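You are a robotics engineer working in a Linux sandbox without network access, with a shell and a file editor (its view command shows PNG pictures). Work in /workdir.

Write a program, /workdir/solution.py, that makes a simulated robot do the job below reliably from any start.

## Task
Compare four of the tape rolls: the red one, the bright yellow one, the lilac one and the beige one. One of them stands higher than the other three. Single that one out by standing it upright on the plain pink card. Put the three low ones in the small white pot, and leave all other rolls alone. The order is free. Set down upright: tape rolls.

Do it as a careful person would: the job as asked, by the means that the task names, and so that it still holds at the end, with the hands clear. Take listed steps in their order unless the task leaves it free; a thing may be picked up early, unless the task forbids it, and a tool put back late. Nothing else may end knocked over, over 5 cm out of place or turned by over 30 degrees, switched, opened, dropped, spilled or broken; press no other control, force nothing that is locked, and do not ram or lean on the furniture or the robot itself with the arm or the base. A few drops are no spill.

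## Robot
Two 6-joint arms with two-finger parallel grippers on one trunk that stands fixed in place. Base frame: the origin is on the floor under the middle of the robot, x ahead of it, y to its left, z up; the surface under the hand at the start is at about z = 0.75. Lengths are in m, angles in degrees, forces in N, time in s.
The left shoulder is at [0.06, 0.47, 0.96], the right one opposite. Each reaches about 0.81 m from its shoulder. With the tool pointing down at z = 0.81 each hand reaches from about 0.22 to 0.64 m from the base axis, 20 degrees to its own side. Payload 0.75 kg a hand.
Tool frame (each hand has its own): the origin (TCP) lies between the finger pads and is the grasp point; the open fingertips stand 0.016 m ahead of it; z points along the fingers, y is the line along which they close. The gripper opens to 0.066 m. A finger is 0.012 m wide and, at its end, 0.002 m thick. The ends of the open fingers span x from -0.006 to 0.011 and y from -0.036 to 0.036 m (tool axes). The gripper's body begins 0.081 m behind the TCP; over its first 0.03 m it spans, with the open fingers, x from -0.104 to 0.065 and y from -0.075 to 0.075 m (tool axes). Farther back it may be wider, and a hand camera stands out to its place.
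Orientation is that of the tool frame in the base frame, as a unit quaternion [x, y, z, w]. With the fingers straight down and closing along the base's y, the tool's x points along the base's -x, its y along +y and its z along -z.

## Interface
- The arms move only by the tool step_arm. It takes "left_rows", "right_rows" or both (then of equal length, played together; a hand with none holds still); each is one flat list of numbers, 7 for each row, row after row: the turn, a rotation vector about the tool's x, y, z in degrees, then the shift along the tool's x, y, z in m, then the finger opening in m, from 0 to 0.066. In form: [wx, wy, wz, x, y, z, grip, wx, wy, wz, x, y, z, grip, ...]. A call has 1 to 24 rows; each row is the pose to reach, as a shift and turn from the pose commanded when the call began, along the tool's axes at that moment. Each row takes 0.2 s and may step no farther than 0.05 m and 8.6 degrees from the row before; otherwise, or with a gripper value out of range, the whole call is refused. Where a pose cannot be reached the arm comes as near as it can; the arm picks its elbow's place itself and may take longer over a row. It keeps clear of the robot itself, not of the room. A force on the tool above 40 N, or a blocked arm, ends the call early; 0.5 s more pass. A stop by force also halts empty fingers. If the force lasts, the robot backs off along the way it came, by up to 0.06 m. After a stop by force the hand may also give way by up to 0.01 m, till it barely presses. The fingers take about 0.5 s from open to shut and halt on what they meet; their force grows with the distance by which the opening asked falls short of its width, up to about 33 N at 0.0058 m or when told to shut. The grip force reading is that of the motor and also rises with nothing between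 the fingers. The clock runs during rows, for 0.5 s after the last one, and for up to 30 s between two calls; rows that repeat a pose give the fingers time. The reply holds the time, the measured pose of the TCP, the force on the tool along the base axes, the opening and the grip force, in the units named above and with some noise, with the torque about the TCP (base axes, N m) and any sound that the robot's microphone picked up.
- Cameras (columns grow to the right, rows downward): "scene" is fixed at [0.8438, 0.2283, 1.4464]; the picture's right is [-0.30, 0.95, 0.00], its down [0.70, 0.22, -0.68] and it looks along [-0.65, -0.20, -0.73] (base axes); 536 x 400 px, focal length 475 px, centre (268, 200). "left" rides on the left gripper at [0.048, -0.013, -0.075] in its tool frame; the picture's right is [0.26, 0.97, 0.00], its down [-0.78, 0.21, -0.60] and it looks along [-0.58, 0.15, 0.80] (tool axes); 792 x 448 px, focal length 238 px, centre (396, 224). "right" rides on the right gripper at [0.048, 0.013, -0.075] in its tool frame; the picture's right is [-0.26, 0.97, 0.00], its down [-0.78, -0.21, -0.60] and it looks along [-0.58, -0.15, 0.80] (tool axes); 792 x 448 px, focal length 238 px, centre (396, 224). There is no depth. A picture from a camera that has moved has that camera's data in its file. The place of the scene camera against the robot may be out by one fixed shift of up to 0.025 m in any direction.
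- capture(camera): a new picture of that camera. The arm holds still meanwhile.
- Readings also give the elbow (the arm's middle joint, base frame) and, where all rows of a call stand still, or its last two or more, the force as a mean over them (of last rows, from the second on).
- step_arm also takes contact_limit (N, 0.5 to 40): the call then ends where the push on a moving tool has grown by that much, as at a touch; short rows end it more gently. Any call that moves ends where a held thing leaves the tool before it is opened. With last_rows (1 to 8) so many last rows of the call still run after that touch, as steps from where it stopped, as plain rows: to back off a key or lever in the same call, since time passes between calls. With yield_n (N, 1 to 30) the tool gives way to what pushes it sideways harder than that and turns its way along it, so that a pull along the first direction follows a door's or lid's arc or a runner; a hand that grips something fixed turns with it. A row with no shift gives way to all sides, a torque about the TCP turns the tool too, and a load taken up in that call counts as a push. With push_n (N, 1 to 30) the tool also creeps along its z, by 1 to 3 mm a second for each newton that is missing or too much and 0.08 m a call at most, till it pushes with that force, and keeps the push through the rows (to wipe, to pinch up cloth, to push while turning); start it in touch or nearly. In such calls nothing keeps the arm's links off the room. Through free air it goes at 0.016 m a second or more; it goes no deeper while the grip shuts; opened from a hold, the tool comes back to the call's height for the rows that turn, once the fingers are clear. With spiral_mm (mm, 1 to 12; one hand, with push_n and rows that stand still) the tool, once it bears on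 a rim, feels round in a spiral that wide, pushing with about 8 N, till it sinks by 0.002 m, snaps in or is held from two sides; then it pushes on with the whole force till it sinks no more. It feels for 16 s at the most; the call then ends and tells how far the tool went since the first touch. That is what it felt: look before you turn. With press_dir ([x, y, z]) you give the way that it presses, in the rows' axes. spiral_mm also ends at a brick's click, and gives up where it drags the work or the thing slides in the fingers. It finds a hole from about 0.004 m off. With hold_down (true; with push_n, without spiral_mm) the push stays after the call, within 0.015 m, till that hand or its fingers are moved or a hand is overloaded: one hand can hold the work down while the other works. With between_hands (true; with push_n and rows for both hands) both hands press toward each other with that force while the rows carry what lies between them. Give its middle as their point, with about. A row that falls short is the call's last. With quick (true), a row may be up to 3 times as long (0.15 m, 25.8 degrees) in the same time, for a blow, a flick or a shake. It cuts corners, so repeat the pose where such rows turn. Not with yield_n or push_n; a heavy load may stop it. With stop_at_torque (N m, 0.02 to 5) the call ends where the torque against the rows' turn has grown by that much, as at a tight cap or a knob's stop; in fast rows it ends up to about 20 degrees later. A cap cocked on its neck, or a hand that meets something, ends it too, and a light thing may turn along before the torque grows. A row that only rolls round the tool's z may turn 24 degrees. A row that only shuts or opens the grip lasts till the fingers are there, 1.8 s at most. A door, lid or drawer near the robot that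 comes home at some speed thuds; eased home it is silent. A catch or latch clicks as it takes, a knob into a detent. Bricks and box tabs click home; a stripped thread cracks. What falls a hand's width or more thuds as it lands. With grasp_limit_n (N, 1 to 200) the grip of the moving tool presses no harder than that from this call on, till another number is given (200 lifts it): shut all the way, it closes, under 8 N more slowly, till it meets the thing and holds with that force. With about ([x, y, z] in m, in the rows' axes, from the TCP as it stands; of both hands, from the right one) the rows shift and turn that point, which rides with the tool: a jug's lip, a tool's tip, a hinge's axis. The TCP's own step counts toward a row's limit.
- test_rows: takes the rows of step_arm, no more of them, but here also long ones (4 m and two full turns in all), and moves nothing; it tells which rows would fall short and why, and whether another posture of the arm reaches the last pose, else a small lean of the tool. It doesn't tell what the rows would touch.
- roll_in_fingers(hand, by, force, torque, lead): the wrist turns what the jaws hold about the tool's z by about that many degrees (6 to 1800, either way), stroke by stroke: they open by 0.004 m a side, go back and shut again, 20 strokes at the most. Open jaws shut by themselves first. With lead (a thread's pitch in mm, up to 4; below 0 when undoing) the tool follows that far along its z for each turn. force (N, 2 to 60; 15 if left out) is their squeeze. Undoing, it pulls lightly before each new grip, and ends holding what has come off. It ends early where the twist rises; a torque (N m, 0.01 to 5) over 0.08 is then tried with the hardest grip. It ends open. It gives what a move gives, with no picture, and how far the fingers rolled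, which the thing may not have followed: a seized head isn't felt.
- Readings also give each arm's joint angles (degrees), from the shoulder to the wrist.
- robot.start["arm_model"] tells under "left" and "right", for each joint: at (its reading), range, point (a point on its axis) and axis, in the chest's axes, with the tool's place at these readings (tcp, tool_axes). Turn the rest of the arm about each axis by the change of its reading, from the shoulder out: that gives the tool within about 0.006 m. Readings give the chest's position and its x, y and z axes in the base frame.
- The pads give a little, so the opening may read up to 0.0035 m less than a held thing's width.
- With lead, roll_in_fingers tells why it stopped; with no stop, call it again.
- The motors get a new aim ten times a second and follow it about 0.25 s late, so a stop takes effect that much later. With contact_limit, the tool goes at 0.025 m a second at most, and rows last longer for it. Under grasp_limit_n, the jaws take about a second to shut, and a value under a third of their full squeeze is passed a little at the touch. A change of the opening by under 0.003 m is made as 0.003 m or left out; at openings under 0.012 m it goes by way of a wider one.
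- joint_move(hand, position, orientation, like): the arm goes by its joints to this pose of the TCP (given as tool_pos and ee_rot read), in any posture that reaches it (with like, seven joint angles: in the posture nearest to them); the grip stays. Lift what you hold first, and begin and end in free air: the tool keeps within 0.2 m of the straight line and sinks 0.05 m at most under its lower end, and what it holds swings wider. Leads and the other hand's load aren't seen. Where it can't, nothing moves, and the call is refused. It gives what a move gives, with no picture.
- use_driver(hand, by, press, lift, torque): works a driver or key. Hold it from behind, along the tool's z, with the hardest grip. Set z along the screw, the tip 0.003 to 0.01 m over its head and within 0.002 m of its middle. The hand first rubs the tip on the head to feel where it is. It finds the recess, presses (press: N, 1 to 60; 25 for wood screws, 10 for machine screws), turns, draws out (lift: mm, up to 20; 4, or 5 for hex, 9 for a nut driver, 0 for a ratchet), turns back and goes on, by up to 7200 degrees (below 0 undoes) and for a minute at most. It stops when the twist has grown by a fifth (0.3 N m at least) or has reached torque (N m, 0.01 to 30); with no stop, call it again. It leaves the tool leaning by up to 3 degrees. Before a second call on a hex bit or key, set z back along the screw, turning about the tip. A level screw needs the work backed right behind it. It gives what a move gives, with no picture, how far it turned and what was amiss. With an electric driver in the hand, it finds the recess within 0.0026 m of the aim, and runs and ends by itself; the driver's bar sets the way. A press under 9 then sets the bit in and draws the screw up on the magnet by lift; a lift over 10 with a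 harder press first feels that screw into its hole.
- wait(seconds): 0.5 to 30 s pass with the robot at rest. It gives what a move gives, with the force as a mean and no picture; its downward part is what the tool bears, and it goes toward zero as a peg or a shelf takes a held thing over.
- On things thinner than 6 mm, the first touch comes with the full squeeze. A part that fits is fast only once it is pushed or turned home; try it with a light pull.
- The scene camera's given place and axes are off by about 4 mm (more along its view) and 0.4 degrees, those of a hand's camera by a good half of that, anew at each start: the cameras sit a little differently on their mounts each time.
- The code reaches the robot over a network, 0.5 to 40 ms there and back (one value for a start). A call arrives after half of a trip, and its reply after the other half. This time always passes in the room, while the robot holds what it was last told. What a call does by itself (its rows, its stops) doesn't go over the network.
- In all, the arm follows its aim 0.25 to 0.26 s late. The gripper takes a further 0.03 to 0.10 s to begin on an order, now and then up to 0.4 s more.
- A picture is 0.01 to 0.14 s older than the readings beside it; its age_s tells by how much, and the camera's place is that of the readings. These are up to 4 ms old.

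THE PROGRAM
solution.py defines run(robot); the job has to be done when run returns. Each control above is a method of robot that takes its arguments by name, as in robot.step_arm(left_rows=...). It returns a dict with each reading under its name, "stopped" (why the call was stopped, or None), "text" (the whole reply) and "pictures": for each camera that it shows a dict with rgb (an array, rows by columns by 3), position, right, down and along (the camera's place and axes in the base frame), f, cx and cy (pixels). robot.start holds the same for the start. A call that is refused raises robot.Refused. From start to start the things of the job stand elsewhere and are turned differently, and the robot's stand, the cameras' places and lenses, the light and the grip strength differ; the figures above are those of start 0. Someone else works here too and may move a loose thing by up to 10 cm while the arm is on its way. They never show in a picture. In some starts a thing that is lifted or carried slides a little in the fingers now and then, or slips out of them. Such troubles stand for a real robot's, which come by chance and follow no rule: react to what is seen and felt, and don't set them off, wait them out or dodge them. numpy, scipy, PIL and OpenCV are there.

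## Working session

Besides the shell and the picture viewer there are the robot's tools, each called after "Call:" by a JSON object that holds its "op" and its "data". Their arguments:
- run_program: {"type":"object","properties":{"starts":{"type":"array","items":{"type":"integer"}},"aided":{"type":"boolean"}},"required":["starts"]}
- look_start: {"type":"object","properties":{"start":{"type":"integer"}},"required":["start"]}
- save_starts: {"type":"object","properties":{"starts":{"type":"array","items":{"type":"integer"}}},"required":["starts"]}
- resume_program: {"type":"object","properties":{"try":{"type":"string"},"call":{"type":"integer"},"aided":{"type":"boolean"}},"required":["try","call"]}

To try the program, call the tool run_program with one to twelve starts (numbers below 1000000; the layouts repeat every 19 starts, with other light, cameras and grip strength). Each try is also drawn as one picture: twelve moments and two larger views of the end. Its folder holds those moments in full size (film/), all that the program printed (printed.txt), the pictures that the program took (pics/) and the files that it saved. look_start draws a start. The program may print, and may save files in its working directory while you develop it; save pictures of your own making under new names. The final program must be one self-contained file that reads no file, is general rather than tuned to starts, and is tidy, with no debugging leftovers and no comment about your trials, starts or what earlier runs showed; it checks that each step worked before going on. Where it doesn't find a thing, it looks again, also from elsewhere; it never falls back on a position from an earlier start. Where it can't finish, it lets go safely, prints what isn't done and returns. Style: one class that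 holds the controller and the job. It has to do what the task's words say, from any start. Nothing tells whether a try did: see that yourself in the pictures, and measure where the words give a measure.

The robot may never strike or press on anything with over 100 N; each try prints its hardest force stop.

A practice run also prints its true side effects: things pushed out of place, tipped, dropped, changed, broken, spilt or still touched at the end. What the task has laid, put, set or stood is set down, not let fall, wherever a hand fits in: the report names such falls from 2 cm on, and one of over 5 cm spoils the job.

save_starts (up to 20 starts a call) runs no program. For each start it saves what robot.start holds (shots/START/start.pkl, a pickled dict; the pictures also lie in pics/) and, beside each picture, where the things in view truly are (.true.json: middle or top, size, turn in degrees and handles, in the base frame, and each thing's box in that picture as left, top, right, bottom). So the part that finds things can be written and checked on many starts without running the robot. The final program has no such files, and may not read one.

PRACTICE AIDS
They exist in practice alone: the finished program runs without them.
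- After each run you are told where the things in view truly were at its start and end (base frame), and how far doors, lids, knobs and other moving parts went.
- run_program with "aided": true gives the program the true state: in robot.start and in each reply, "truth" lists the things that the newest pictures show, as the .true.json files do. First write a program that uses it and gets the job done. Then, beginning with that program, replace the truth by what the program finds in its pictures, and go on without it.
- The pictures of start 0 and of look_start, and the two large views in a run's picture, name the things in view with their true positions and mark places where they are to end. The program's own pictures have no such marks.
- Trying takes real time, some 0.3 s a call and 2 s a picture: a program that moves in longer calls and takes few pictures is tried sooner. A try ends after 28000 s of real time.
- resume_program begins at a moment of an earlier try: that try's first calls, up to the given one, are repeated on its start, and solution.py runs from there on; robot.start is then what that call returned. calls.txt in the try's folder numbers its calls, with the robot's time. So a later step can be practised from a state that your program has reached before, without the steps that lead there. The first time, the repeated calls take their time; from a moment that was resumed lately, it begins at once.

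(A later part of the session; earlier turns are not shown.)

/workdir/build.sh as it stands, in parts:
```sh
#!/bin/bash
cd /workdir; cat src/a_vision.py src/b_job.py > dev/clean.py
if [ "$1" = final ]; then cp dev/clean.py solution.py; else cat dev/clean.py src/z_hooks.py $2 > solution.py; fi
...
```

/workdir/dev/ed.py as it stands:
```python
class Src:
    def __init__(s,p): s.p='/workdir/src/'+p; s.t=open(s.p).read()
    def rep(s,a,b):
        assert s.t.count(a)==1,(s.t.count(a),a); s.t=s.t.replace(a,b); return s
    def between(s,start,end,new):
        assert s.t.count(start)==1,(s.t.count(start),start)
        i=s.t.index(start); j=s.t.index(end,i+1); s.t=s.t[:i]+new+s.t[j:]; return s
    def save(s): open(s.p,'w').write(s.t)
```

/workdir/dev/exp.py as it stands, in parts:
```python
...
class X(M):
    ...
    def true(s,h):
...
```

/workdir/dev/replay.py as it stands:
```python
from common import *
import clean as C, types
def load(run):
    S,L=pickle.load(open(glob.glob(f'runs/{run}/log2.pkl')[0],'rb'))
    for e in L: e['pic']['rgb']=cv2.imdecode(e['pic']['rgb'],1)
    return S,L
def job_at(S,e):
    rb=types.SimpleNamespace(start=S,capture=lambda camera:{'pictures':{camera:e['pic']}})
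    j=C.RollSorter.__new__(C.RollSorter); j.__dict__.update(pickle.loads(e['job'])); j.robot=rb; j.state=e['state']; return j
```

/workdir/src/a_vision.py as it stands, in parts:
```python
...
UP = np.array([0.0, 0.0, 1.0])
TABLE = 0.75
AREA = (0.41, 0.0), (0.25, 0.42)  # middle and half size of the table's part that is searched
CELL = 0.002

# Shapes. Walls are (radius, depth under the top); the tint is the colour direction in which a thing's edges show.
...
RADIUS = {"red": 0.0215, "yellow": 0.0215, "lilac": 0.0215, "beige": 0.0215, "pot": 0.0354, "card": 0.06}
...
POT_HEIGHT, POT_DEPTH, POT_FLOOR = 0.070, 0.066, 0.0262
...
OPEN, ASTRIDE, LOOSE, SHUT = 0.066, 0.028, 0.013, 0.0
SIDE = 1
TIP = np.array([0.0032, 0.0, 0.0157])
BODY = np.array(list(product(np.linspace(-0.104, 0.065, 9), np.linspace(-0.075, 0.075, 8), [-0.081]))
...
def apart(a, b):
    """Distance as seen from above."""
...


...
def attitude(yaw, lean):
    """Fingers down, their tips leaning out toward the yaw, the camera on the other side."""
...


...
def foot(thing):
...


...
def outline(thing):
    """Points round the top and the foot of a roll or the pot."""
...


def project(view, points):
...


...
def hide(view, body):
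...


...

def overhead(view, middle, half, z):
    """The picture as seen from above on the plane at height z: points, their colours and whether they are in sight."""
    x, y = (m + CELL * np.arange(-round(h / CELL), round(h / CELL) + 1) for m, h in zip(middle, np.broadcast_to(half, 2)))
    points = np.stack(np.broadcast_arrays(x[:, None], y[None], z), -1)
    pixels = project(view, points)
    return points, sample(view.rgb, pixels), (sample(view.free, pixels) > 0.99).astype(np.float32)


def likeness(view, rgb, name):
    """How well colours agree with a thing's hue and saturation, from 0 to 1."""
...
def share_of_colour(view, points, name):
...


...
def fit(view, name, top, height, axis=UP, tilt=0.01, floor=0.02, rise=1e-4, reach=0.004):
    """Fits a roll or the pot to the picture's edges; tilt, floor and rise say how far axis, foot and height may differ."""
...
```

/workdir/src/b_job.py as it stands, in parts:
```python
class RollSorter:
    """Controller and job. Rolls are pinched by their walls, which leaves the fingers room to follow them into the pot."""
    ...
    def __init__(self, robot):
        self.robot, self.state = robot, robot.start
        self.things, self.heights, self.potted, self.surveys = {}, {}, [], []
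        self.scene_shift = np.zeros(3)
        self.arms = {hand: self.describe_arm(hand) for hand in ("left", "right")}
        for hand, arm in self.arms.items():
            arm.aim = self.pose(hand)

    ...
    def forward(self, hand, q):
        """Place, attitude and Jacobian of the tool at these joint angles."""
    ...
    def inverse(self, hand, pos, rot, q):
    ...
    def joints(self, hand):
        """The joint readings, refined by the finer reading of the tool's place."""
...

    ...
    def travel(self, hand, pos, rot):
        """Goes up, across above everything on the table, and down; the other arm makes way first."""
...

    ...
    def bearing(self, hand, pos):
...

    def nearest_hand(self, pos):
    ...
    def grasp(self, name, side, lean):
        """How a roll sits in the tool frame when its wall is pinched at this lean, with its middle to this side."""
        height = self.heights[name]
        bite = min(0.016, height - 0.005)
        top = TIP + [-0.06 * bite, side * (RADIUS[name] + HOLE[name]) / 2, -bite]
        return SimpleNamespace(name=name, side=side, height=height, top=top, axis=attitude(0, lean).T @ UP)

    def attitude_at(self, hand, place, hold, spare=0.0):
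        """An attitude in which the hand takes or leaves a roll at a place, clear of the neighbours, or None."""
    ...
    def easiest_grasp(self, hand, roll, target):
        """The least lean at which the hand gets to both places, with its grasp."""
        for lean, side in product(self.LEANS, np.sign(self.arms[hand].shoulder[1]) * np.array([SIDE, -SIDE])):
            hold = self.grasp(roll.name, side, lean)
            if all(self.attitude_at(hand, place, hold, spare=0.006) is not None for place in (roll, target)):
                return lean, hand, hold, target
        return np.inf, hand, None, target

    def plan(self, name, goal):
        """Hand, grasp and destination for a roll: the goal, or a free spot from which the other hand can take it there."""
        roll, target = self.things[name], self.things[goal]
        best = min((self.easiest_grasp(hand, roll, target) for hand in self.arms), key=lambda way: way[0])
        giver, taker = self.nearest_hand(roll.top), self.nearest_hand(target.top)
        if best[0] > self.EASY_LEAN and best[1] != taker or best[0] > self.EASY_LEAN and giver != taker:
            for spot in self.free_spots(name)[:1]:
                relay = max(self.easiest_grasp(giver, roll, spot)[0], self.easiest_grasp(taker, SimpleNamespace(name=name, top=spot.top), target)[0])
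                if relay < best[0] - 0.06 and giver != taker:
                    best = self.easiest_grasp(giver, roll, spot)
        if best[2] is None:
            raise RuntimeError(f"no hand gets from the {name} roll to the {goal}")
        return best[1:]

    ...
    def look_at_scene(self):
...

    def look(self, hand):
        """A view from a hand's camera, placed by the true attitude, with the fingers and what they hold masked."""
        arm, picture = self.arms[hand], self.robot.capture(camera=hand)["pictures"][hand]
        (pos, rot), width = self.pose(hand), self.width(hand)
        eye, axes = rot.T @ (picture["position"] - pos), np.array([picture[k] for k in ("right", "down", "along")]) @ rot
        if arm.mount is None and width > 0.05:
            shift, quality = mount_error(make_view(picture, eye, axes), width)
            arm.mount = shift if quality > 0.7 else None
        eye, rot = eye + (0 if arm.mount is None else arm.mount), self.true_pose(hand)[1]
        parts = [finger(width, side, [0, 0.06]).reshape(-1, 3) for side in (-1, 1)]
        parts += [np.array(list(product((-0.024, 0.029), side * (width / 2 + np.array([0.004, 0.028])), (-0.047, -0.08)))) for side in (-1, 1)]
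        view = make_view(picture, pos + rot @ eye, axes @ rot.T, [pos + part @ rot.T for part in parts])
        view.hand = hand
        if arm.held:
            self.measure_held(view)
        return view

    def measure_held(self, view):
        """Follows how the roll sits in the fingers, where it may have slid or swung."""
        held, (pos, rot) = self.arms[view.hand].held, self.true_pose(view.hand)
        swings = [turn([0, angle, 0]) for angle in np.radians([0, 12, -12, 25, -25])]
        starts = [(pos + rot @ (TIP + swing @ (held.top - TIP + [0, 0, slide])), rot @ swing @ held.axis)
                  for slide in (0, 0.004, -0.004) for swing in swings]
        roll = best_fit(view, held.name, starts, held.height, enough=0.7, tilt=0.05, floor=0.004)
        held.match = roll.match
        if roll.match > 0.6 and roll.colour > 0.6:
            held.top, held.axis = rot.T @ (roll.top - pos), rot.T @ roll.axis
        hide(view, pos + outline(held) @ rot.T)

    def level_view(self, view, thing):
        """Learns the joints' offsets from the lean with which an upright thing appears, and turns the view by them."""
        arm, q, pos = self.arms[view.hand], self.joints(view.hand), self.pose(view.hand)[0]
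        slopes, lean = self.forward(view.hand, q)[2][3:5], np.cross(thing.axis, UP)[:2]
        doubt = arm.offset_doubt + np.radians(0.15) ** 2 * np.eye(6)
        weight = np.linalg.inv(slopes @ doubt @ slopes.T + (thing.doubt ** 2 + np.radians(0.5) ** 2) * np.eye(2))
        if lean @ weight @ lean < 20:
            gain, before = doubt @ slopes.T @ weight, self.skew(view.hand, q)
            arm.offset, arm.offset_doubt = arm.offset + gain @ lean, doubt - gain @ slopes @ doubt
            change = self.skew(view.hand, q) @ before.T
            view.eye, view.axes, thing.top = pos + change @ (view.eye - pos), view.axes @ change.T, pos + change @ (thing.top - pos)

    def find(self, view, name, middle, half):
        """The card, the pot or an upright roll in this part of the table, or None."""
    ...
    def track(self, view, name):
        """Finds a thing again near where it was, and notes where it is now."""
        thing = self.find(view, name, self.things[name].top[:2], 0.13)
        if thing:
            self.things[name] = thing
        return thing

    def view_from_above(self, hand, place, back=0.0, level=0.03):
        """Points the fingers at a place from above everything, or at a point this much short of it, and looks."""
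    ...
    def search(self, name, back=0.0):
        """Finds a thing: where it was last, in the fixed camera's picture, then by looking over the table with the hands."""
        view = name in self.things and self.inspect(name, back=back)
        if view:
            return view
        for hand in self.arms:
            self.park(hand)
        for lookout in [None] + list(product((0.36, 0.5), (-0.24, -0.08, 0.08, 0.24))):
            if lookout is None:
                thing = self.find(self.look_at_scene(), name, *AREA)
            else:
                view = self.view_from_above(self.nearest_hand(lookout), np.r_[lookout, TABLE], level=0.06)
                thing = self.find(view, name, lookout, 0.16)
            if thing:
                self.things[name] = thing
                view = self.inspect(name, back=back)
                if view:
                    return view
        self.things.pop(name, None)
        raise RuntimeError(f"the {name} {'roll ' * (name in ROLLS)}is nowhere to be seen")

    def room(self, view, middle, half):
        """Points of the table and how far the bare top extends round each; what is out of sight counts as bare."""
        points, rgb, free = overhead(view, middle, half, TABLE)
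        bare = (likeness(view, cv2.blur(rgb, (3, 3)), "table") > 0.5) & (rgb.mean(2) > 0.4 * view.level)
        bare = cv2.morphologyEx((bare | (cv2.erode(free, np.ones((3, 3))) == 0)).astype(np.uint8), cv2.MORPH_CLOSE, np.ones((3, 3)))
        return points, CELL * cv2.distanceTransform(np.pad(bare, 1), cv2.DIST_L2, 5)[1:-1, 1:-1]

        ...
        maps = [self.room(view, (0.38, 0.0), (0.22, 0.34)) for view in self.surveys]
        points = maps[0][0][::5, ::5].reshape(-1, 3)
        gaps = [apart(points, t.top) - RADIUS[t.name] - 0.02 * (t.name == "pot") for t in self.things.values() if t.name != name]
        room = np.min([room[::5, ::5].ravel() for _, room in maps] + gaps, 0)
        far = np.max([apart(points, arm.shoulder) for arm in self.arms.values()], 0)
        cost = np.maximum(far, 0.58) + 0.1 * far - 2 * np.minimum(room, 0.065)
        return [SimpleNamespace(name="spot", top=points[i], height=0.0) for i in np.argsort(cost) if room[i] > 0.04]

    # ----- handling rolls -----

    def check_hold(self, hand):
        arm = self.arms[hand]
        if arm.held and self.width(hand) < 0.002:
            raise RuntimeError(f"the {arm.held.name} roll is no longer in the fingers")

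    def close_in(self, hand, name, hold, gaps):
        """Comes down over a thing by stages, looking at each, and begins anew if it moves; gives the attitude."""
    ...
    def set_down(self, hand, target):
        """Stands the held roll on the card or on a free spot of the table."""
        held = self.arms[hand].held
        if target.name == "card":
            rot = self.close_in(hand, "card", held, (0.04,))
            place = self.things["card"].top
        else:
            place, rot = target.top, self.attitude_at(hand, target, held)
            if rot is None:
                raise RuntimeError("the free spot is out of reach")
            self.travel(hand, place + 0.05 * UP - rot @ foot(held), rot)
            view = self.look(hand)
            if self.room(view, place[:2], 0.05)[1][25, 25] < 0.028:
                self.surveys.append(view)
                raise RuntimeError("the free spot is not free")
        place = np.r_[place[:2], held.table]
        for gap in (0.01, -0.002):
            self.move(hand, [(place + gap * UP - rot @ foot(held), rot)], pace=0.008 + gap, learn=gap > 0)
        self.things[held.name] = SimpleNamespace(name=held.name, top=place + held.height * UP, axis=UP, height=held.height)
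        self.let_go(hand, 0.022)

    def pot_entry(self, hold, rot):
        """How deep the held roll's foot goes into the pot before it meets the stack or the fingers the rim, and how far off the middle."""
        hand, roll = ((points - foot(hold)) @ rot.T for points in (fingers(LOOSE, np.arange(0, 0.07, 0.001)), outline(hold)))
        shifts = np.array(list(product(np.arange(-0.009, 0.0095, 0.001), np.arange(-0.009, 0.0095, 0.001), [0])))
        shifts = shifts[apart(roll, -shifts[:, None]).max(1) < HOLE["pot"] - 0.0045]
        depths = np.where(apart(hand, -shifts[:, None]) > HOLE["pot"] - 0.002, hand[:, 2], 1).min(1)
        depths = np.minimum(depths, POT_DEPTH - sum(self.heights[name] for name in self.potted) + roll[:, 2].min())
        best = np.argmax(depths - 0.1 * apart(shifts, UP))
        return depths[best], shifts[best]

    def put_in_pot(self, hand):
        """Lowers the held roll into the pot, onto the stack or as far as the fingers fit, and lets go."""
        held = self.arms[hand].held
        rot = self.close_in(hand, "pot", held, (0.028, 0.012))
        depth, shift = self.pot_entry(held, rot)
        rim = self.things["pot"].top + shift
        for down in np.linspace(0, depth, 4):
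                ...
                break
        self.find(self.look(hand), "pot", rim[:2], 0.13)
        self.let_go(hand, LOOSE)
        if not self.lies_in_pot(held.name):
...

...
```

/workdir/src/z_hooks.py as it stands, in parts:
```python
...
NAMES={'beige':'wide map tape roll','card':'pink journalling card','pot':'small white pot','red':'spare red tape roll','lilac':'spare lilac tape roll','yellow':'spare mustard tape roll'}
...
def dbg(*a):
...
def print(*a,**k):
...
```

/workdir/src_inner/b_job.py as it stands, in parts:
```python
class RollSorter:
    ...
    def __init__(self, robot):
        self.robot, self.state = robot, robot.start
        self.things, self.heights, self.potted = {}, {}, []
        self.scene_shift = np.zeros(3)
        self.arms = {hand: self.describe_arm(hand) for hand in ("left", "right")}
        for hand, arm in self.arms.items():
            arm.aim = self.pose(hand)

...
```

View /workdir/pics/a.png

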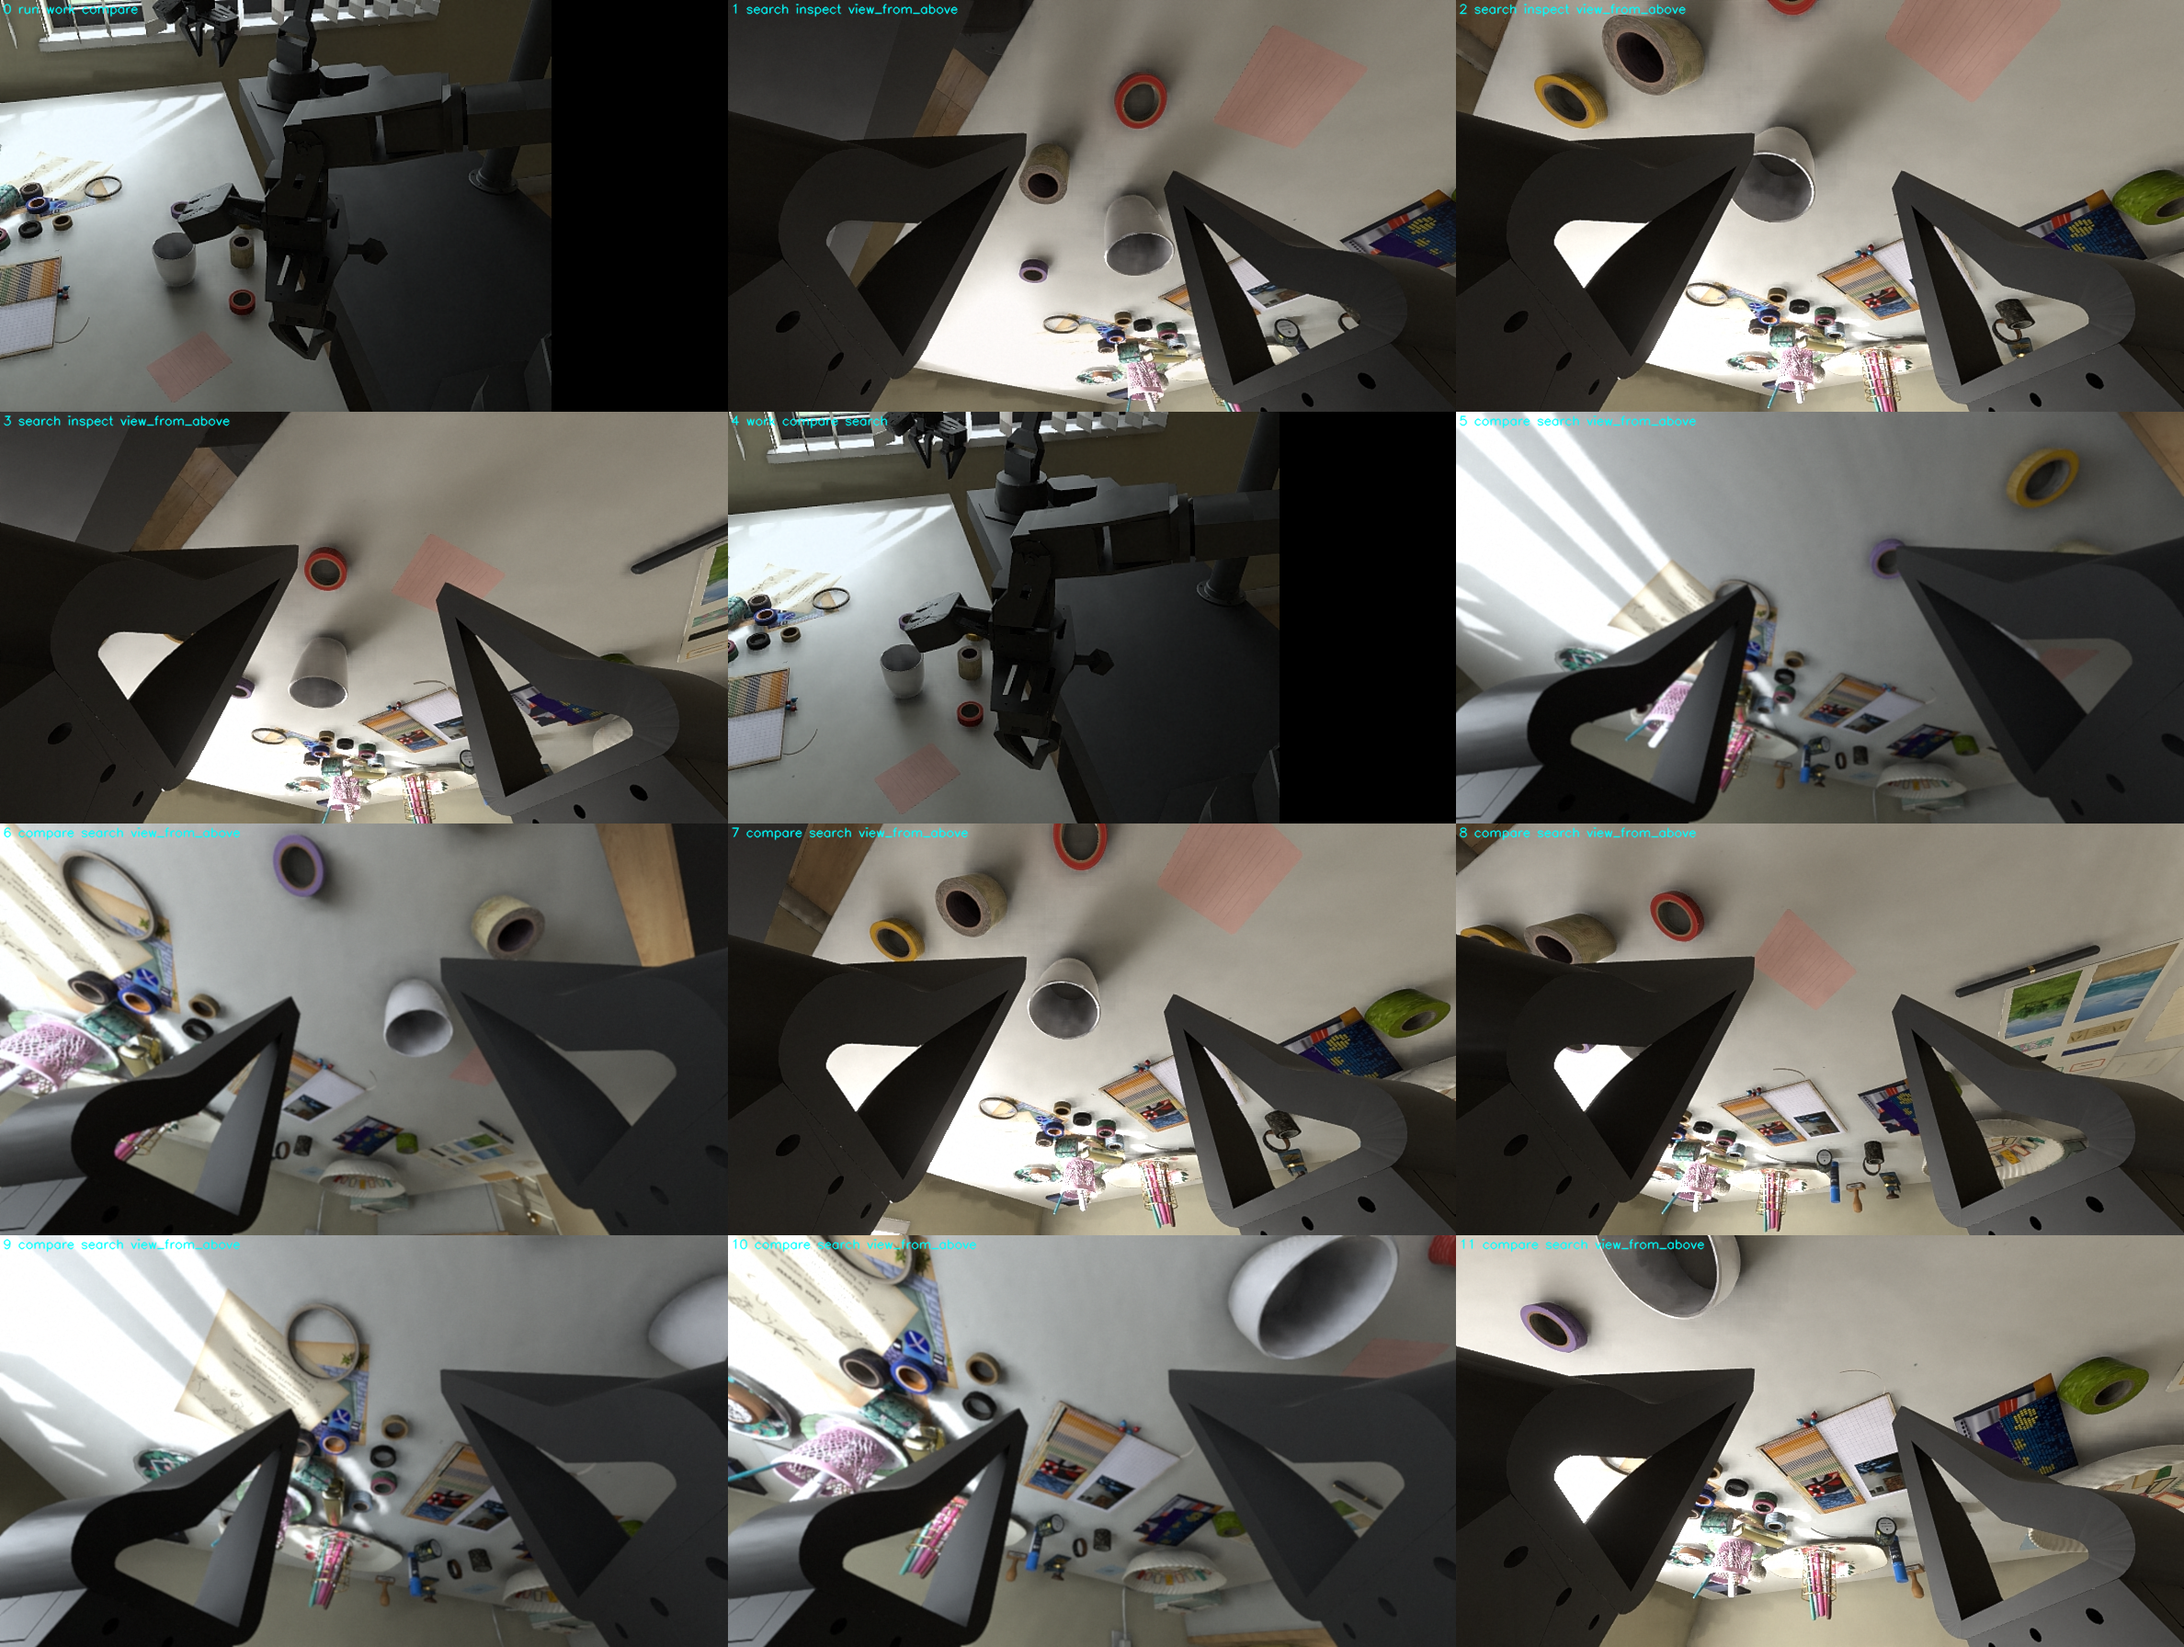

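```bash
cd /workdir; cp -r src src_014; cat > dev/e1.py <<'E'
from ed import Src
a=Src('a_vision.py')
a.rep("SIDE = 1\n","")
a.rep("CELL = 0.002\n","LOOKOUTS = [(0.25, -0.3), (0.25, -0.1), (0.25, 0.1), (0.25, 0.3), (0.42, 0.22), (0.42, 0.05), (0.42, -0.05), (0.42, -0.22)]\nCELL = 0.002\n")
a.save()
b=Src('b_job.py')
b.rep("""        self.things, self.heights, self.potted, self.surveys = {}, {}, [], []
        self.scene_shift = np.zeros(3)
""","""        self.things, self.heights, self.potted = {}, {}, []
        self.scene_shift = np.zeros(3)
        self.bare = 0.5  # for each cell of the table, the belief that nothing lies on it
""")
b.rep("bite = min(0.016, height - 0.005)","bite = np.clip(height - 0.005, 0.008, 0.016)")
b.rep("np.array([SIDE, -SIDE])","np.array([1, -1])")
b.rep("""        if best[0] > self.EASY_LEAN and best[1] != taker or best[0] > self.EASY_LEAN and giver != taker:
            for spot in self.free_spots(name)[:1]:
                relay = max(self.easiest_grasp(giver, roll, spot)[0], self.easiest_grasp(taker, SimpleNamespace(name=name, top=spot.top), target)[0])
                if relay < best[0] - 0.06 and giver != taker:
                    best = self.easiest_grasp(giver, roll, spot)
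""","""        if best[0] > self.EASY_LEAN and giver != taker:
            for spot in self.free_spots(name)[:1]:
                first = self.easiest_grasp(giver, roll, spot)
                second = self.easiest_grasp(taker, SimpleNamespace(name=name, top=spot.top), target)
                if max(first[0], second[0]) < best[0] - 0.06:
                    best = first
""")
b.rep("""    def look(self, hand):
""","""    def look(self, hand, follow=True):
""")
b.rep("""        if arm.held:
            self.measure_held(view)
        return view
""","""        if arm.held:
            if follow:
                self.measure_held(view)
            hide(view, pos + outline(arm.held) @ rot.T)
        self.survey(view)
        return view

    def survey(self, view):
        \"\"\"Notes where the view shows the bare table.\"\"\"
        _, rgb, free = overhead(view, *AREA, TABLE)
        bare = (likeness(view, cv2.blur(rgb, (3, 3)), "table") > 0.5) & (rgb.mean(2) > 0.4 * view.level)
        bare = cv2.morphologyEx(bare.astype(np.uint8), cv2.MORPH_CLOSE, np.ones((3, 3)))
        self.bare = self.bare + 0.5 * cv2.erode(free, np.ones((3, 3))) * (bare - self.bare)
""")
b.rep("""        held.match = roll.match
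""","")
b.rep("""        hide(view, pos + outline(held) @ rot.T)

    def level_view""","""
    def level_view""")
b.between("        for lookout in [None]","            if thing:\n                self.things[name] = thing\n                view = self.inspect","""        for lookout in [None] + LOOKOUTS:
            view = self.view_from_above(self.nearest_hand(lookout), np.r_[lookout, TABLE], level=0.08) if lookout else self.look_at_scene()
            thing = self.find(view, name, *AREA)
""")
b.between("    def room(self, view","    # ----- handling rolls","""    def room(self, name):
        \"\"\"Points of the table, and how far the bare top extends round each for this roll.\"\"\"
        points = grid(*AREA, TABLE)
        room = CELL * cv2.distanceTransform(np.pad(self.bare > 0.6, 1).astype(np.uint8), cv2.DIST_L2, 5)[1:-1, 1:-1]
        gaps = [apart(points, t.top) - RADIUS[t.name] - 0.02 * (t.name == "pot") for t in self.things.values() if t.name != name]
        return points[::5, ::5].reshape(-1, 3), np.min([room] + gaps, 0)[::5, ::5].ravel()

    def free_spots(self, name):
        \"\"\"Bare places on the table, away from everything; first those that both hands reach best.\"\"\"
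        points, room = self.room(name)
        far = np.max([apart(points, arm.shoulder) for arm in self.arms.values()], 0)
        cost = np.maximum(far, 0.58) + 0.1 * far - 2 * np.minimum(room, 0.065)
        return [SimpleNamespace(name="spot", top=points[i], height=0.0) for i in np.argsort(cost) if room[i] > 0.04]

""")
b.between("            place, rot = target.top, self.attitude_at(hand, target, held)","        place = np.r_[place[:2], held.table]","""            place = target.top
            self.view_from_above(hand, place)
            rot, (points, room) = self.attitude_at(hand, target, held), self.room(held.name)
            if rot is None or room[apart(points, place).argmin()] < 0.028:
                raise RuntimeError("the spot for setting down is not free")
            self.travel(hand, place + 0.04 * UP - rot @ foot(held), rot)
""")
b.rep("""HOLE["pot"] - 0.002, hand[:, 2], 1)""","""HOLE["pot"] - 0.003, hand[:, 2], 1)""")
b.rep("""        self.find(self.look(hand), "pot", rim[:2], 0.13)
""","""        pot = fit(self.look(hand, follow=False), "pot", self.things["pot"].top, POT_HEIGHT, floor=0.003)
        if pot.match < 0.5 or apart(pot.top, self.things["pot"].top) > 0.012:
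            raise RuntimeError(f"the pot is no longer round the {held.name} roll")
""")
b.save()
a=Src('a_vision.py')
a.between("def overhead(view","    pixels = project(view, points)\n    return points, sample",'''def grid(middle, half, z):
    x, y = (m + CELL * np.arange(-round(h / CELL), round(h / CELL) + 1) for m, h in zip(middle, np.broadcast_to(half, 2)))
    return np.stack(np.broadcast_arrays(x[:, None], y[None], z), -1)


def overhead(view, middle, half, z):
    """The picture as seen from above on the plane at height z: points, their colours and whether they are in sight."""
    points = grid(middle, half, z)
''')
a.save()
E
python3 dev/e1.py; ./build.sh dev; cat dev/f2.py; cat dev/f4.py; ls runs | tail -30
```

```text
# replays every logged hand-camera find with the present code
from replay import *
import re,time,os
from multiprocessing import Pool
def one(run):
    S,L=load(run); out=[]; i=None
    for l in open(f'runs/{run}/dbg.txt'):
        m=re.match(r'  PIC (\d+)',l)
        if m: i=int(m[1]); continue
        m=re.match(r'  find (\w+) (None|\[[^\]]*\])',l)
        if not m or L[i]['cam']=='scene' or m[1]=='card': continue
        e=L[i]; j=job_at(S,e); n=m[1]
        if n not in j.things: continue
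        v=j.look(e['cam']); t0=time.time(); q=j.find(v,n,j.things[n].top[:2],0.13); dt=time.time()-t0
        T=e['truth'].get(n); T=np.r_[T['centre'][:2],T['foot_top_z'][1]] if T and 'centre' in T else np.full(3,np.nan)
        old=None if m[2]=='None' else np.array(m[2][1:-1].split(),float)
        out.append((run,i,n,old,q and q.top,q and q.match,T,dt))
    return out
if __name__=='__main__':
    runs=[os.path.basename(r) for p in sys.argv[1:] for r in sorted(glob.glob(f'runs/{p}*'))]
    R=sum(Pool(2).map(one,runs),[])
    print(len(R),'cpu',np.mean([r[7] for r in R]).round(2),np.max([r[7] for r in R]).round(2))
    for run,i,n,old,new,match,T,dt in R:
        if old is None or new is None or np.abs(old-new).max()>0.0025:
            print(run,i,n,'old',None if old is None else (old-T)*1e3,'new',None if new is None else (new-T)*1e3,match and round(match,2))
    for n in('pot','red','yellow','lilac','beige'): print(n,np.percentile([r[5] for r in R if r[2]==n and r[5]],[0,5,25,50,90]))
from replay import *
import os
for r in sorted(glob.glob('runs/01[34]_*')):
    S,L=load(os.path.basename(r)); o=[]
    for i,e in enumerate(L):
        if e['name'].endswith('deliver put_in_pot'):
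            j=job_at(S,e); j.measure_held=lambda v:None; v=j.look(e['cam']); h=j.arms[e['cam']].held; p,R=j.true_pose(e['cam']); C.hide(v,p+C.outline(h)@R.T)
            top=j.things['pot'].top
            t=C.fit(v,'pot',top,C.POT_HEIGHT,floor=.003); far=[C.fit(v,'pot',top+d,C.POT_HEIGHT,floor=.003).match for d in .03*C.circle(6)]
            o.append('%.2f/%.2f %s off %.2f'%(t.match,t.seen,((t.top-top)*1e3).round(),max(far)))
    print(r[-7:],' | '.join(o))
004_start0
005_start0
005_start5
006_start12
006_start18
006_start3
006_start6
008_start7
009_start7
010_start12
010_start7
011_start7
012_start0
012_start10
012_start13
012_start18
012_start3
012_start5
012_start6
012_start9
013_start0
013_start3
014_start1
014_start11
014_start14
014_start15
014_start16
014_start2
014_start4
014_start8
```

```bash
cd /workdir; cat > dev/f5.py <<'E'
# whole-area search in every logged empty-hand picture: false and true finds
from replay import *
import time,os
from multiprocessing import Pool
def one(run):
    S,L=load(run); out=[]
    for i,e in enumerate(L):
        if e['cam']=='scene' or not e['name'].endswith('view_from_above'): continue
        j=job_at(S,e); j.bare=0.5
        if j.arms[e['cam']].held: continue
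        for n in ('red','yellow','lilac','beige','pot','card'):
            if n in j.potted: continue
            j=job_at(S,e); j.bare=0.5
            v=j.look(e['cam']); t0=time.time(); q=j.find(v,n,*C.AREA); dt=time.time()-t0
            T=e['truth'].get(n); T=np.array(T.get('centre',T.get('top')))[:2] if T else np.full(2,np.nan)
            out.append((run,i,n,q and q.top,q and q.match,q and q.seen,q and getattr(q,'colour',1),T,dt,q and np.linalg.norm(q.top-v.eye)))
    return out
if __name__=='__main__':
    runs=[os.path.basename(r) for p in sys.argv[1:] for r in sorted(glob.glob(f'runs/{p}*'))]
    R=sum(Pool(2).map(one,runs),[])
    print(len(R),'cpu',np.mean([r[8] for r in R]).round(2),np.max([r[8] for r in R]).round(2))
    for run,i,n,top,m,s,c,T,dt,d in R:
        if top is not None and not np.linalg.norm(top[:2]-T)<0.04: print(run,i,n,top,T,'m %.2f seen %.2f col %.2f dist %.2f'%(m,s,c,d))
    for n in('pot','red','yellow','lilac','beige','card'): 
        G=[r for r in R if r[2]==n and r[3] is not None and np.linalg.norm(r[3][:2]-r[7])<.04]
        print(n,len(G),np.percentile([r[4] for r in G],[0,5,25,50,90]))
E
time python3 dev/f5.py 013 014
```

```text
745 cpu 0.2 1.0
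014_start1 1 card [0.52 0.22 0.75] [0.44 0.22] m 1.00 seen 0.88 col 1.00 dist 0.66
014_start1 3 card [0.47 0.2  0.75] [0.44 0.22] m 0.97 seen 1.00 col 1.00 dist 0.49
014_start14 1 card [0.43 0.11 0.75] [0.4  0.09] m 0.98 seen 0.71 col 1.00 dist 0.48
014_start14 23 beige [ 0.51 -0.28  0.8 ] [ 0.28 -0.04] m 0.53 seen 0.35 col 1.00 dist 0.30
pot 103 [0.52 0.6  0.68 0.74 0.83]
red 53 [0.62 0.69 0.89 0.92 0.98]
yellow 55 [0.82 0.86 0.88 0.9  0.97]
lilac 48 [0.64 0.71 0.87 0.89 0.96]
beige 71 [0.49 0.83 0.94 0.97 1.  ]
card 96 [0.7  0.89 0.96 0.98 1.  ]
real	1m52.087s
user	3m9.596s
sys	0m2.815s
```

```bash
cd /workdir; cat > dev/f6.py <<'E'
from replay import *
import time,os
from multiprocessing import Pool
def one(run):
    S,L=load(run); out=[]
    for i,e in enumerate(L):
        if e['cam']=='scene' or not e['name'].endswith('view_from_above'): continue
        j=job_at(S,e); j.bare=0.5
        if j.arms[e['cam']].held: continue
        for n in C.ROLLS:
            if n in j.potted or n not in e['truth']: continue
            j=job_at(S,e); j.bare=0.5; j.heights={}
            v=j.look(e['cam']); q=j.find(v,n,np.array(e['truth'][n]['centre'][:2]),0.06)
            if not q: continue
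            ang=np.degrees(np.arctan2(C.apart(q.top,v.eye),v.eye[2]-q.top[2])); H=.045 if n=='beige' else .015
            a=C.fit(v,n,q.top,q.height,rise=.01); b=C.fit(v,n,q.top,q.height,rise=.01,floor=.006)
            fs=[C.fit(v,n,q.top,h,rise=.01,floor=1) for h in (.015,.025,.035,.045)]; c=max(fs,key=lambda f:f.match)
            out.append((ang,n=='beige',(q.height-H)*1e3,(a.height-H)*1e3,(b.height-H)*1e3,(c.height-H)*1e3,q.seen,np.linalg.norm(q.top-v.eye)))
    return out
if __name__=='__main__':
    runs=[os.path.basename(r) for p in sys.argv[1:] for r in sorted(glob.glob(f'runs/{p}*'))]
    R=np.array(sum(Pool(2).map(one,runs),[])); np.save('dev/h.npy',R)
    for tall in(0,1):
      for lo,hi in((0,12),(12,18),(18,24),(24,30),(30,36),(36,45),(45,90)):
        G=R[(R[:,0]>=lo)&(R[:,0]<hi)&(R[:,1]==tall)]
        if len(G): print(tall,lo,hi,len(G),*[np.percentile(G[:,k],[0,50,100]).round(1) for k in(2,3,4,5)])
E
time python3 dev/f6.py 012 013 014
```

```text
0 0 12 6 [-0. -0.  0.] [-6.1 -2.5  0. ] [-3.1 -1.1  0. ] [-6.3 -0.  12.2]
0 12 18 111 [-0. -0. 29.] [-10.  -10.   32.8] [-10.   -3.7  29.8] [-10.  -10.    3.7]
0 18 24 69 [-0.  0. 29.] [-10.    0.4  39.3] [-10.    0.4  32.3] [-10.   -2.3   2.2]
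0 24 30 63 [-0. -0. 29.] [-10.    0.1  28.8] [-10.    0.1  28.9] [-10.    0.    1.8]
0 30 36 42 [-0. -0. 29.] [-1.1  0.  38. ] [-0.9  0.  34. ] [-5.8  0.1  1.1]
0 36 45 48 [-0. -0.  0.] [-1.1 -0.   0.7] [-1.  -0.   0.6] [-1.1 -0.   0.7]
0 45 90 91 [-0.1 -0.   0. ] [-2.2  0.1  1.2] [-2.1  0.1  1.1] [-2.2  0.1  1.2]
1 0 12 7 [-1. -1. -1.] [-5.  -2.1 -0.9] [-3.1 -1.6 -0.9] [-13.3 -11.1  -3.7]
1 12 18 6 [-1. -1. -1.] [-3.3 -1.   1.6] [-2.8 -1.   0.7] [-40.   -3.6  -2.4]
1 18 24 39 [-1. -1. -1.] [-2.7 -0.6  8.2] [-2.3 -0.7  6.8] [-4.7 -2.3  0.8]
1 24 30 15 [-1. -1. -1.] [-2.1 -0.6  8.2] [-2.  -0.6  6.8] [-2.2 -0.8  0.8]
1 30 36 25 [-1. -1. -1.] [-1.5 -1.2  0.9] [-1.5 -1.2  0.5] [-1.8 -1.4  0.7]
1 36 45 35 [-1. -1. -1.] [-1.3 -0.2  2.1] [-1.3 -0.3  0.9] [-1.6 -0.3  2.3]
1 45 90 57 [-30.   -1.   -0.9] [-28.7  -0.1   2.6] [-29.1  -0.3   1.9] [-2.3 -0.2  2.8]
real	2m51.262s
user	5m16.100s
sys	0m3.042s
```

```bash
cd /workdir; cat > dev/r1.py <<'E'
from replay import *
import types
S=pickle.load(open('shots/0/start.pkl','rb')); j=C.RollSorter(types.SimpleNamespace(start=S))
print(np.degrees(j.arms['left'].range), j.arms['left'].shoulder,j.arms['left'].points, j.arms['left'].hand_length)
q=j.joints('left')
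for d in np.arange(.3,.04,-.02):
    pos=np.r_[j.arms['left'].shoulder[:2]+d*np.array([.8,-.6]),.895]; rot=C.attitude(j.bearing('left',pos),.07)
    q=j.inverse('left',pos,rot,q); print(round(d,2),np.degrees(q).round(),(j.forward('left',q)[0]-pos)*1e3)
for i in range(19):
    T=json.load(open(glob.glob(f'shots/{i}/pics/*scene*.true.json')[0])); T=T if isinstance(T,list) else T['things']
    P={n:np.array(t.get('centre',t.get('top')))[:2] for t in T for n,m in NAMES.items() if t['name']==m}
    print(i,' '.join('%s(%.2f,%.2f)'%(n[:3],*p) for n,p in sorted(P.items())),'near %.2f'%min(np.hypot(p[0]-.06,abs(p[1])-.47) for p in P.values()))
E
python3 dev/r1.py
```

```text
[[-175.  175.]
 [-104.   70.]
 [   2.  178.]
 [-175.  175.]
 [-105.  126.]
 [-175.  175.]] [0.06 0.47 0.96] [[0.06 0.47 0.91]
 [0.06 0.47 0.96]
 [0.11 0.38 1.25]
 [0.21 0.21 1.26]
 [0.26 0.12 1.27]
 [0.26 0.12 1.17]] 0.1997074109791622
0.3 [ 37.  -4. 128.   0.  52.  -0.] [-0.  0. -0.]
0.28 [ 37.  -8. 132.   0.  51.  -0.] [-0.  0.  0.]
0.26 [ 37. -11. 136.   0.  51.  -0.] [-0.  0.  0.]
0.24 [ 37. -15. 140.   0.  51.  -0.] [-0.  0.  0.]
0.22 [ 37. -19. 143.   0.  52.  -0.] [-0.  0.  0.]
0.2 [ 37. -23. 147.   0.  53.  -0.] [-0.  0. -0.]
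0.18 [ 37. -28. 150.   0.  54.  -0.] [-0.  0. -0.]
0.16 [ 37. -33. 153.   0.  56.  -0.] [-0.  0. -0.]
0.14 [ 37. -39. 156.   0.  59.  -0.] [-0.  0. -0.]
0.12 [ 37. -45. 158.   0.  62.  -0.] [-0.  0. -0.]
0.1 [ 37. -51. 161.   0.  67.  -0.] [-0.  0. -0.]
0.08 [ 37. -59. 163.   0.  72.  -0.] [-0.01  0.   -0.  ]
0.06 [ 37. -67. 164.   0.  78.  -0.] [-0.01  0.   -0.  ]
0 bei(0.29,0.04) car(0.49,0.20) lil(0.28,-0.13) pot(0.47,0.05) red(0.39,0.23) yel(0.39,-0.08) near 0.40
1 bei(0.25,-0.05) car(0.44,0.22) lil(0.29,-0.28) pot(0.42,-0.00) red(0.28,0.18) yel(0.32,-0.06) near 0.30
2 bei(0.28,0.01) car(0.40,0.21) lil(0.38,-0.16) pot(0.40,0.02) red(0.30,0.12) yel(0.26,-0.09) near 0.42
3 bei(0.33,0.09) car(0.54,0.14) lil(0.42,-0.14) pot(0.52,-0.01) red(0.33,-0.00) yel(0.34,-0.15) near 0.42
4 bei(0.31,0.06) car(0.37,0.17) lil(0.35,-0.14) pot(0.47,-0.10) red(0.46,0.16) yel(0.45,0.01) near 0.43
5 bei(0.38,-0.00) car(0.47,0.14) lil(0.42,-0.29) pot(0.49,-0.16) red(0.37,0.20) yel(0.33,-0.09) near 0.40
6 bei(0.34,0.03) car(0.43,0.12) lil(0.47,-0.29) pot(0.54,-0.09) red(0.39,0.25) yel(0.34,-0.09) near 0.39
7 bei(0.34,0.05) car(0.47,-0.02) lil(0.46,-0.27) pot(0.35,-0.04) red(0.33,0.20) yel(0.39,-0.22) near 0.38
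8 bei(0.46,-0.05) car(0.44,0.13) lil(0.32,-0.20) pot(0.47,-0.17) red(0.32,0.22) yel(0.33,-0.14) near 0.37
9 bei(0.39,0.08) car(0.55,0.09) lil(0.47,-0.17) pot(0.50,-0.08) red(0.48,0.18) yel(0.33,-0.01) near 0.51
10 bei(0.23,0.06) car(0.41,0.18) lil(0.32,-0.17) pot(0.40,0.00) red(0.26,0.17) yel(0.31,-0.03) near 0.36
11 bei(0.27,0.15) car(0.50,0.11) lil(0.45,-0.26) pot(0.47,-0.09) red(0.42,0.20) yel(0.35,-0.03) near 0.38
12 bei(0.29,0.10) car(0.49,0.23) lil(0.37,-0.26) pot(0.46,0.02) red(0.37,0.23) yel(0.33,-0.07) near 0.38
13 bei(0.38,0.04) car(0.41,0.18) lil(0.39,-0.14) pot(0.48,0.06) red(0.30,0.18) yel(0.29,-0.14) near 0.38
14 bei(0.28,-0.04) car(0.40,0.09) lil(0.32,-0.20) pot(0.42,-0.06) red(0.34,0.19) yel(0.35,-0.13) near 0.38
15 bei(0.33,0.06) car(0.47,0.07) lil(0.36,-0.25) pot(0.50,-0.05) red(0.42,0.22) yel(0.37,-0.03) near 0.37
16 bei(0.51,-0.04) car(0.50,0.08) lil(0.40,-0.26) pot(0.51,-0.15) red(0.48,0.23) yel(0.37,-0.09) near 0.40
17 bei(0.34,0.10) car(0.46,0.01) lil(0.31,-0.30) pot(0.47,-0.11) red(0.47,0.20) yel(0.36,-0.10) near 0.30
18 bei(0.38,-0.01) car(0.51,0.16) lil(0.40,-0.27) pot(0.48,-0.17) red(0.49,-0.01) yel(0.37,-0.13) near 0.39
```

```bash
cd /workdir; cat > dev/f7.py <<'E'
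from replay import *
import os,re
for r in sorted(glob.glob('runs/01[234]_*')):
    run=os.path.basename(r); S,L=load(run); o=[]; i=None
    for l in open(f'runs/{run}/dbg.txt'):
        m=re.match(r'  PIC (\d+)',l)
        if m: i=int(m[1]); continue
        m=re.match(r'INPOT (\w+) (\w+) ([\d.]+)',l)
        if not m: continue
        e=L[i]; j=job_at(S,e); j.bare=.5
        if j.arms[e['cam']].held: continue
        v=j.look(e['cam']); pot=j.find(v,'pot',j.things['pot'].top[:2],.13)
        if not pot: continue
        pts=C.grid(pot.top[:2],.034,pot.top[2]).reshape(-1,3); pts=pts[C.apart(pts,pot.top)<.031]
        o.append(m[1][0]+' '+m[3]+' ['+' '.join(('*' if n==m[1] else '-' if n in j.potted else '')+'%.2f'%C.share_of_colour(v,pts,n) for n in C.ROLLS)+']')
    print(run,' | '.join(o))
E
python3 dev/f7.py
```

```text
012_start0 
012_start10 r 1.00 [*0.18 0.00 0.00 0.18] | y 1.00 [-0.07 *0.16 0.00 0.52] | l 0.00 [-0.06 -0.17 *0.00 0.55] | l 0.00 [-0.07 -0.17 *0.00 0.55] | l 0.98 [-0.05 -0.02 *0.22 0.41]
012_start13 r 1.00 [*0.18 0.00 0.00 0.16] | y 1.00 [-0.05 *0.17 0.00 0.48] | l 0.00 [-0.05 -0.16 *0.00 0.48] | l 1.00 [-0.05 -0.02 *0.19 0.40]
012_start18 l 1.00 [0.00 0.00 *0.45 0.06] | y 1.00 [0.00 *0.17 -0.12 0.17] | r 1.00 [*0.21 -0.00 -0.11 0.27]
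012_start3 y 0.00 [0.00 *0.00 0.00 0.00] | y 0.00 [0.00 *0.00 0.00 0.00] | y 0.00 [0.00 *0.00 0.00 0.00] | y 0.00 [0.00 *0.00 0.00 0.00] | y 1.00 [0.00 *0.09 0.00 0.26] | l 1.00 [0.00 -0.02 *0.30 0.18] | r 0.00 [*0.00 -0.02 -0.30 0.18] | r 0.58 [*0.30 -0.01 -0.18 0.25] | r 0.49 [*0.18 -0.01 -0.22 0.28] | r 0.40 [*0.16 -0.01 -0.20 0.27] | r 0.41 [*0.17 -0.01 -0.20 0.28]
012_start5 l 1.00 [0.00 0.00 *0.45 0.05] | y 1.00 [0.00 *0.17 -0.11 0.17] | r 1.00 [*0.21 -0.00 -0.14 0.23]
012_start6 l 1.00 [0.00 0.00 *0.12 0.03] | y 1.00 [0.00 *0.16 -0.05 0.08] | r 1.00 [*0.18 -0.00 -0.05 0.15]
012_start9 l 1.00 [0.00 0.00 *0.32 0.15] | y 1.00 [0.00 *0.17 -0.07 0.31] | r 1.00 [*0.21 -0.01 -0.06 0.37]
013_start0 r 1.00 [*0.19 0.00 0.00 0.16] | l 1.00 [-0.06 0.00 *0.27 0.18] | y 1.00 [-0.07 *0.20 -0.08 0.47]
013_start3 y 1.00 [0.00 *0.08 0.00 0.23] | l 1.00 [0.00 -0.01 *0.29 0.15] | r 1.00 [*0.24 -0.01 -0.13 0.19]
014_start1 l 1.00 [0.00 0.00 *0.39 0.11] | y 1.00 [0.00 *0.19 -0.06 0.37] | r 1.00 [*0.23 -0.01 -0.02 0.35]
014_start11 l 1.00 [0.00 0.00 *0.38 0.09] | y 1.00 [0.00 *0.17 -0.11 0.29] | r 1.00 [*0.22 -0.01 -0.11 0.26]
014_start14 l 1.00 [0.00 0.00 *0.39 0.14] | y 1.00 [0.01 *0.16 -0.12 0.33] | r 1.00 [*0.23 -0.00 -0.10 0.29]
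014_start15 l 1.00 [0.00 0.00 *0.29 0.11] | y 1.00 [0.00 *0.18 -0.07 0.25] | r 1.00 [*0.22 -0.03 -0.08 0.21]
014_start16 l 1.00 [0.00 0.00 *0.37 0.10] | y 1.00 [0.00 *0.16 -0.11 0.25] | r 1.00 [*0.22 -0.02 -0.10 0.27]
014_start2 
014_start4 l 1.00 [0.01 0.00 *0.31 0.11] | y 1.00 [0.01 *0.18 -0.07 0.33] | r 0.07 [*0.00 -0.18 -0.07 0.32] | r 1.00 [*0.21 -0.01 -0.08 0.28]
014_start8 l 1.00 [0.00 0.00 *0.36 0.14] | y 1.00 [0.00 *0.17 -0.08 0.32] | r 1.00 [*0.23 -0.00 -0.10 0.27]
```

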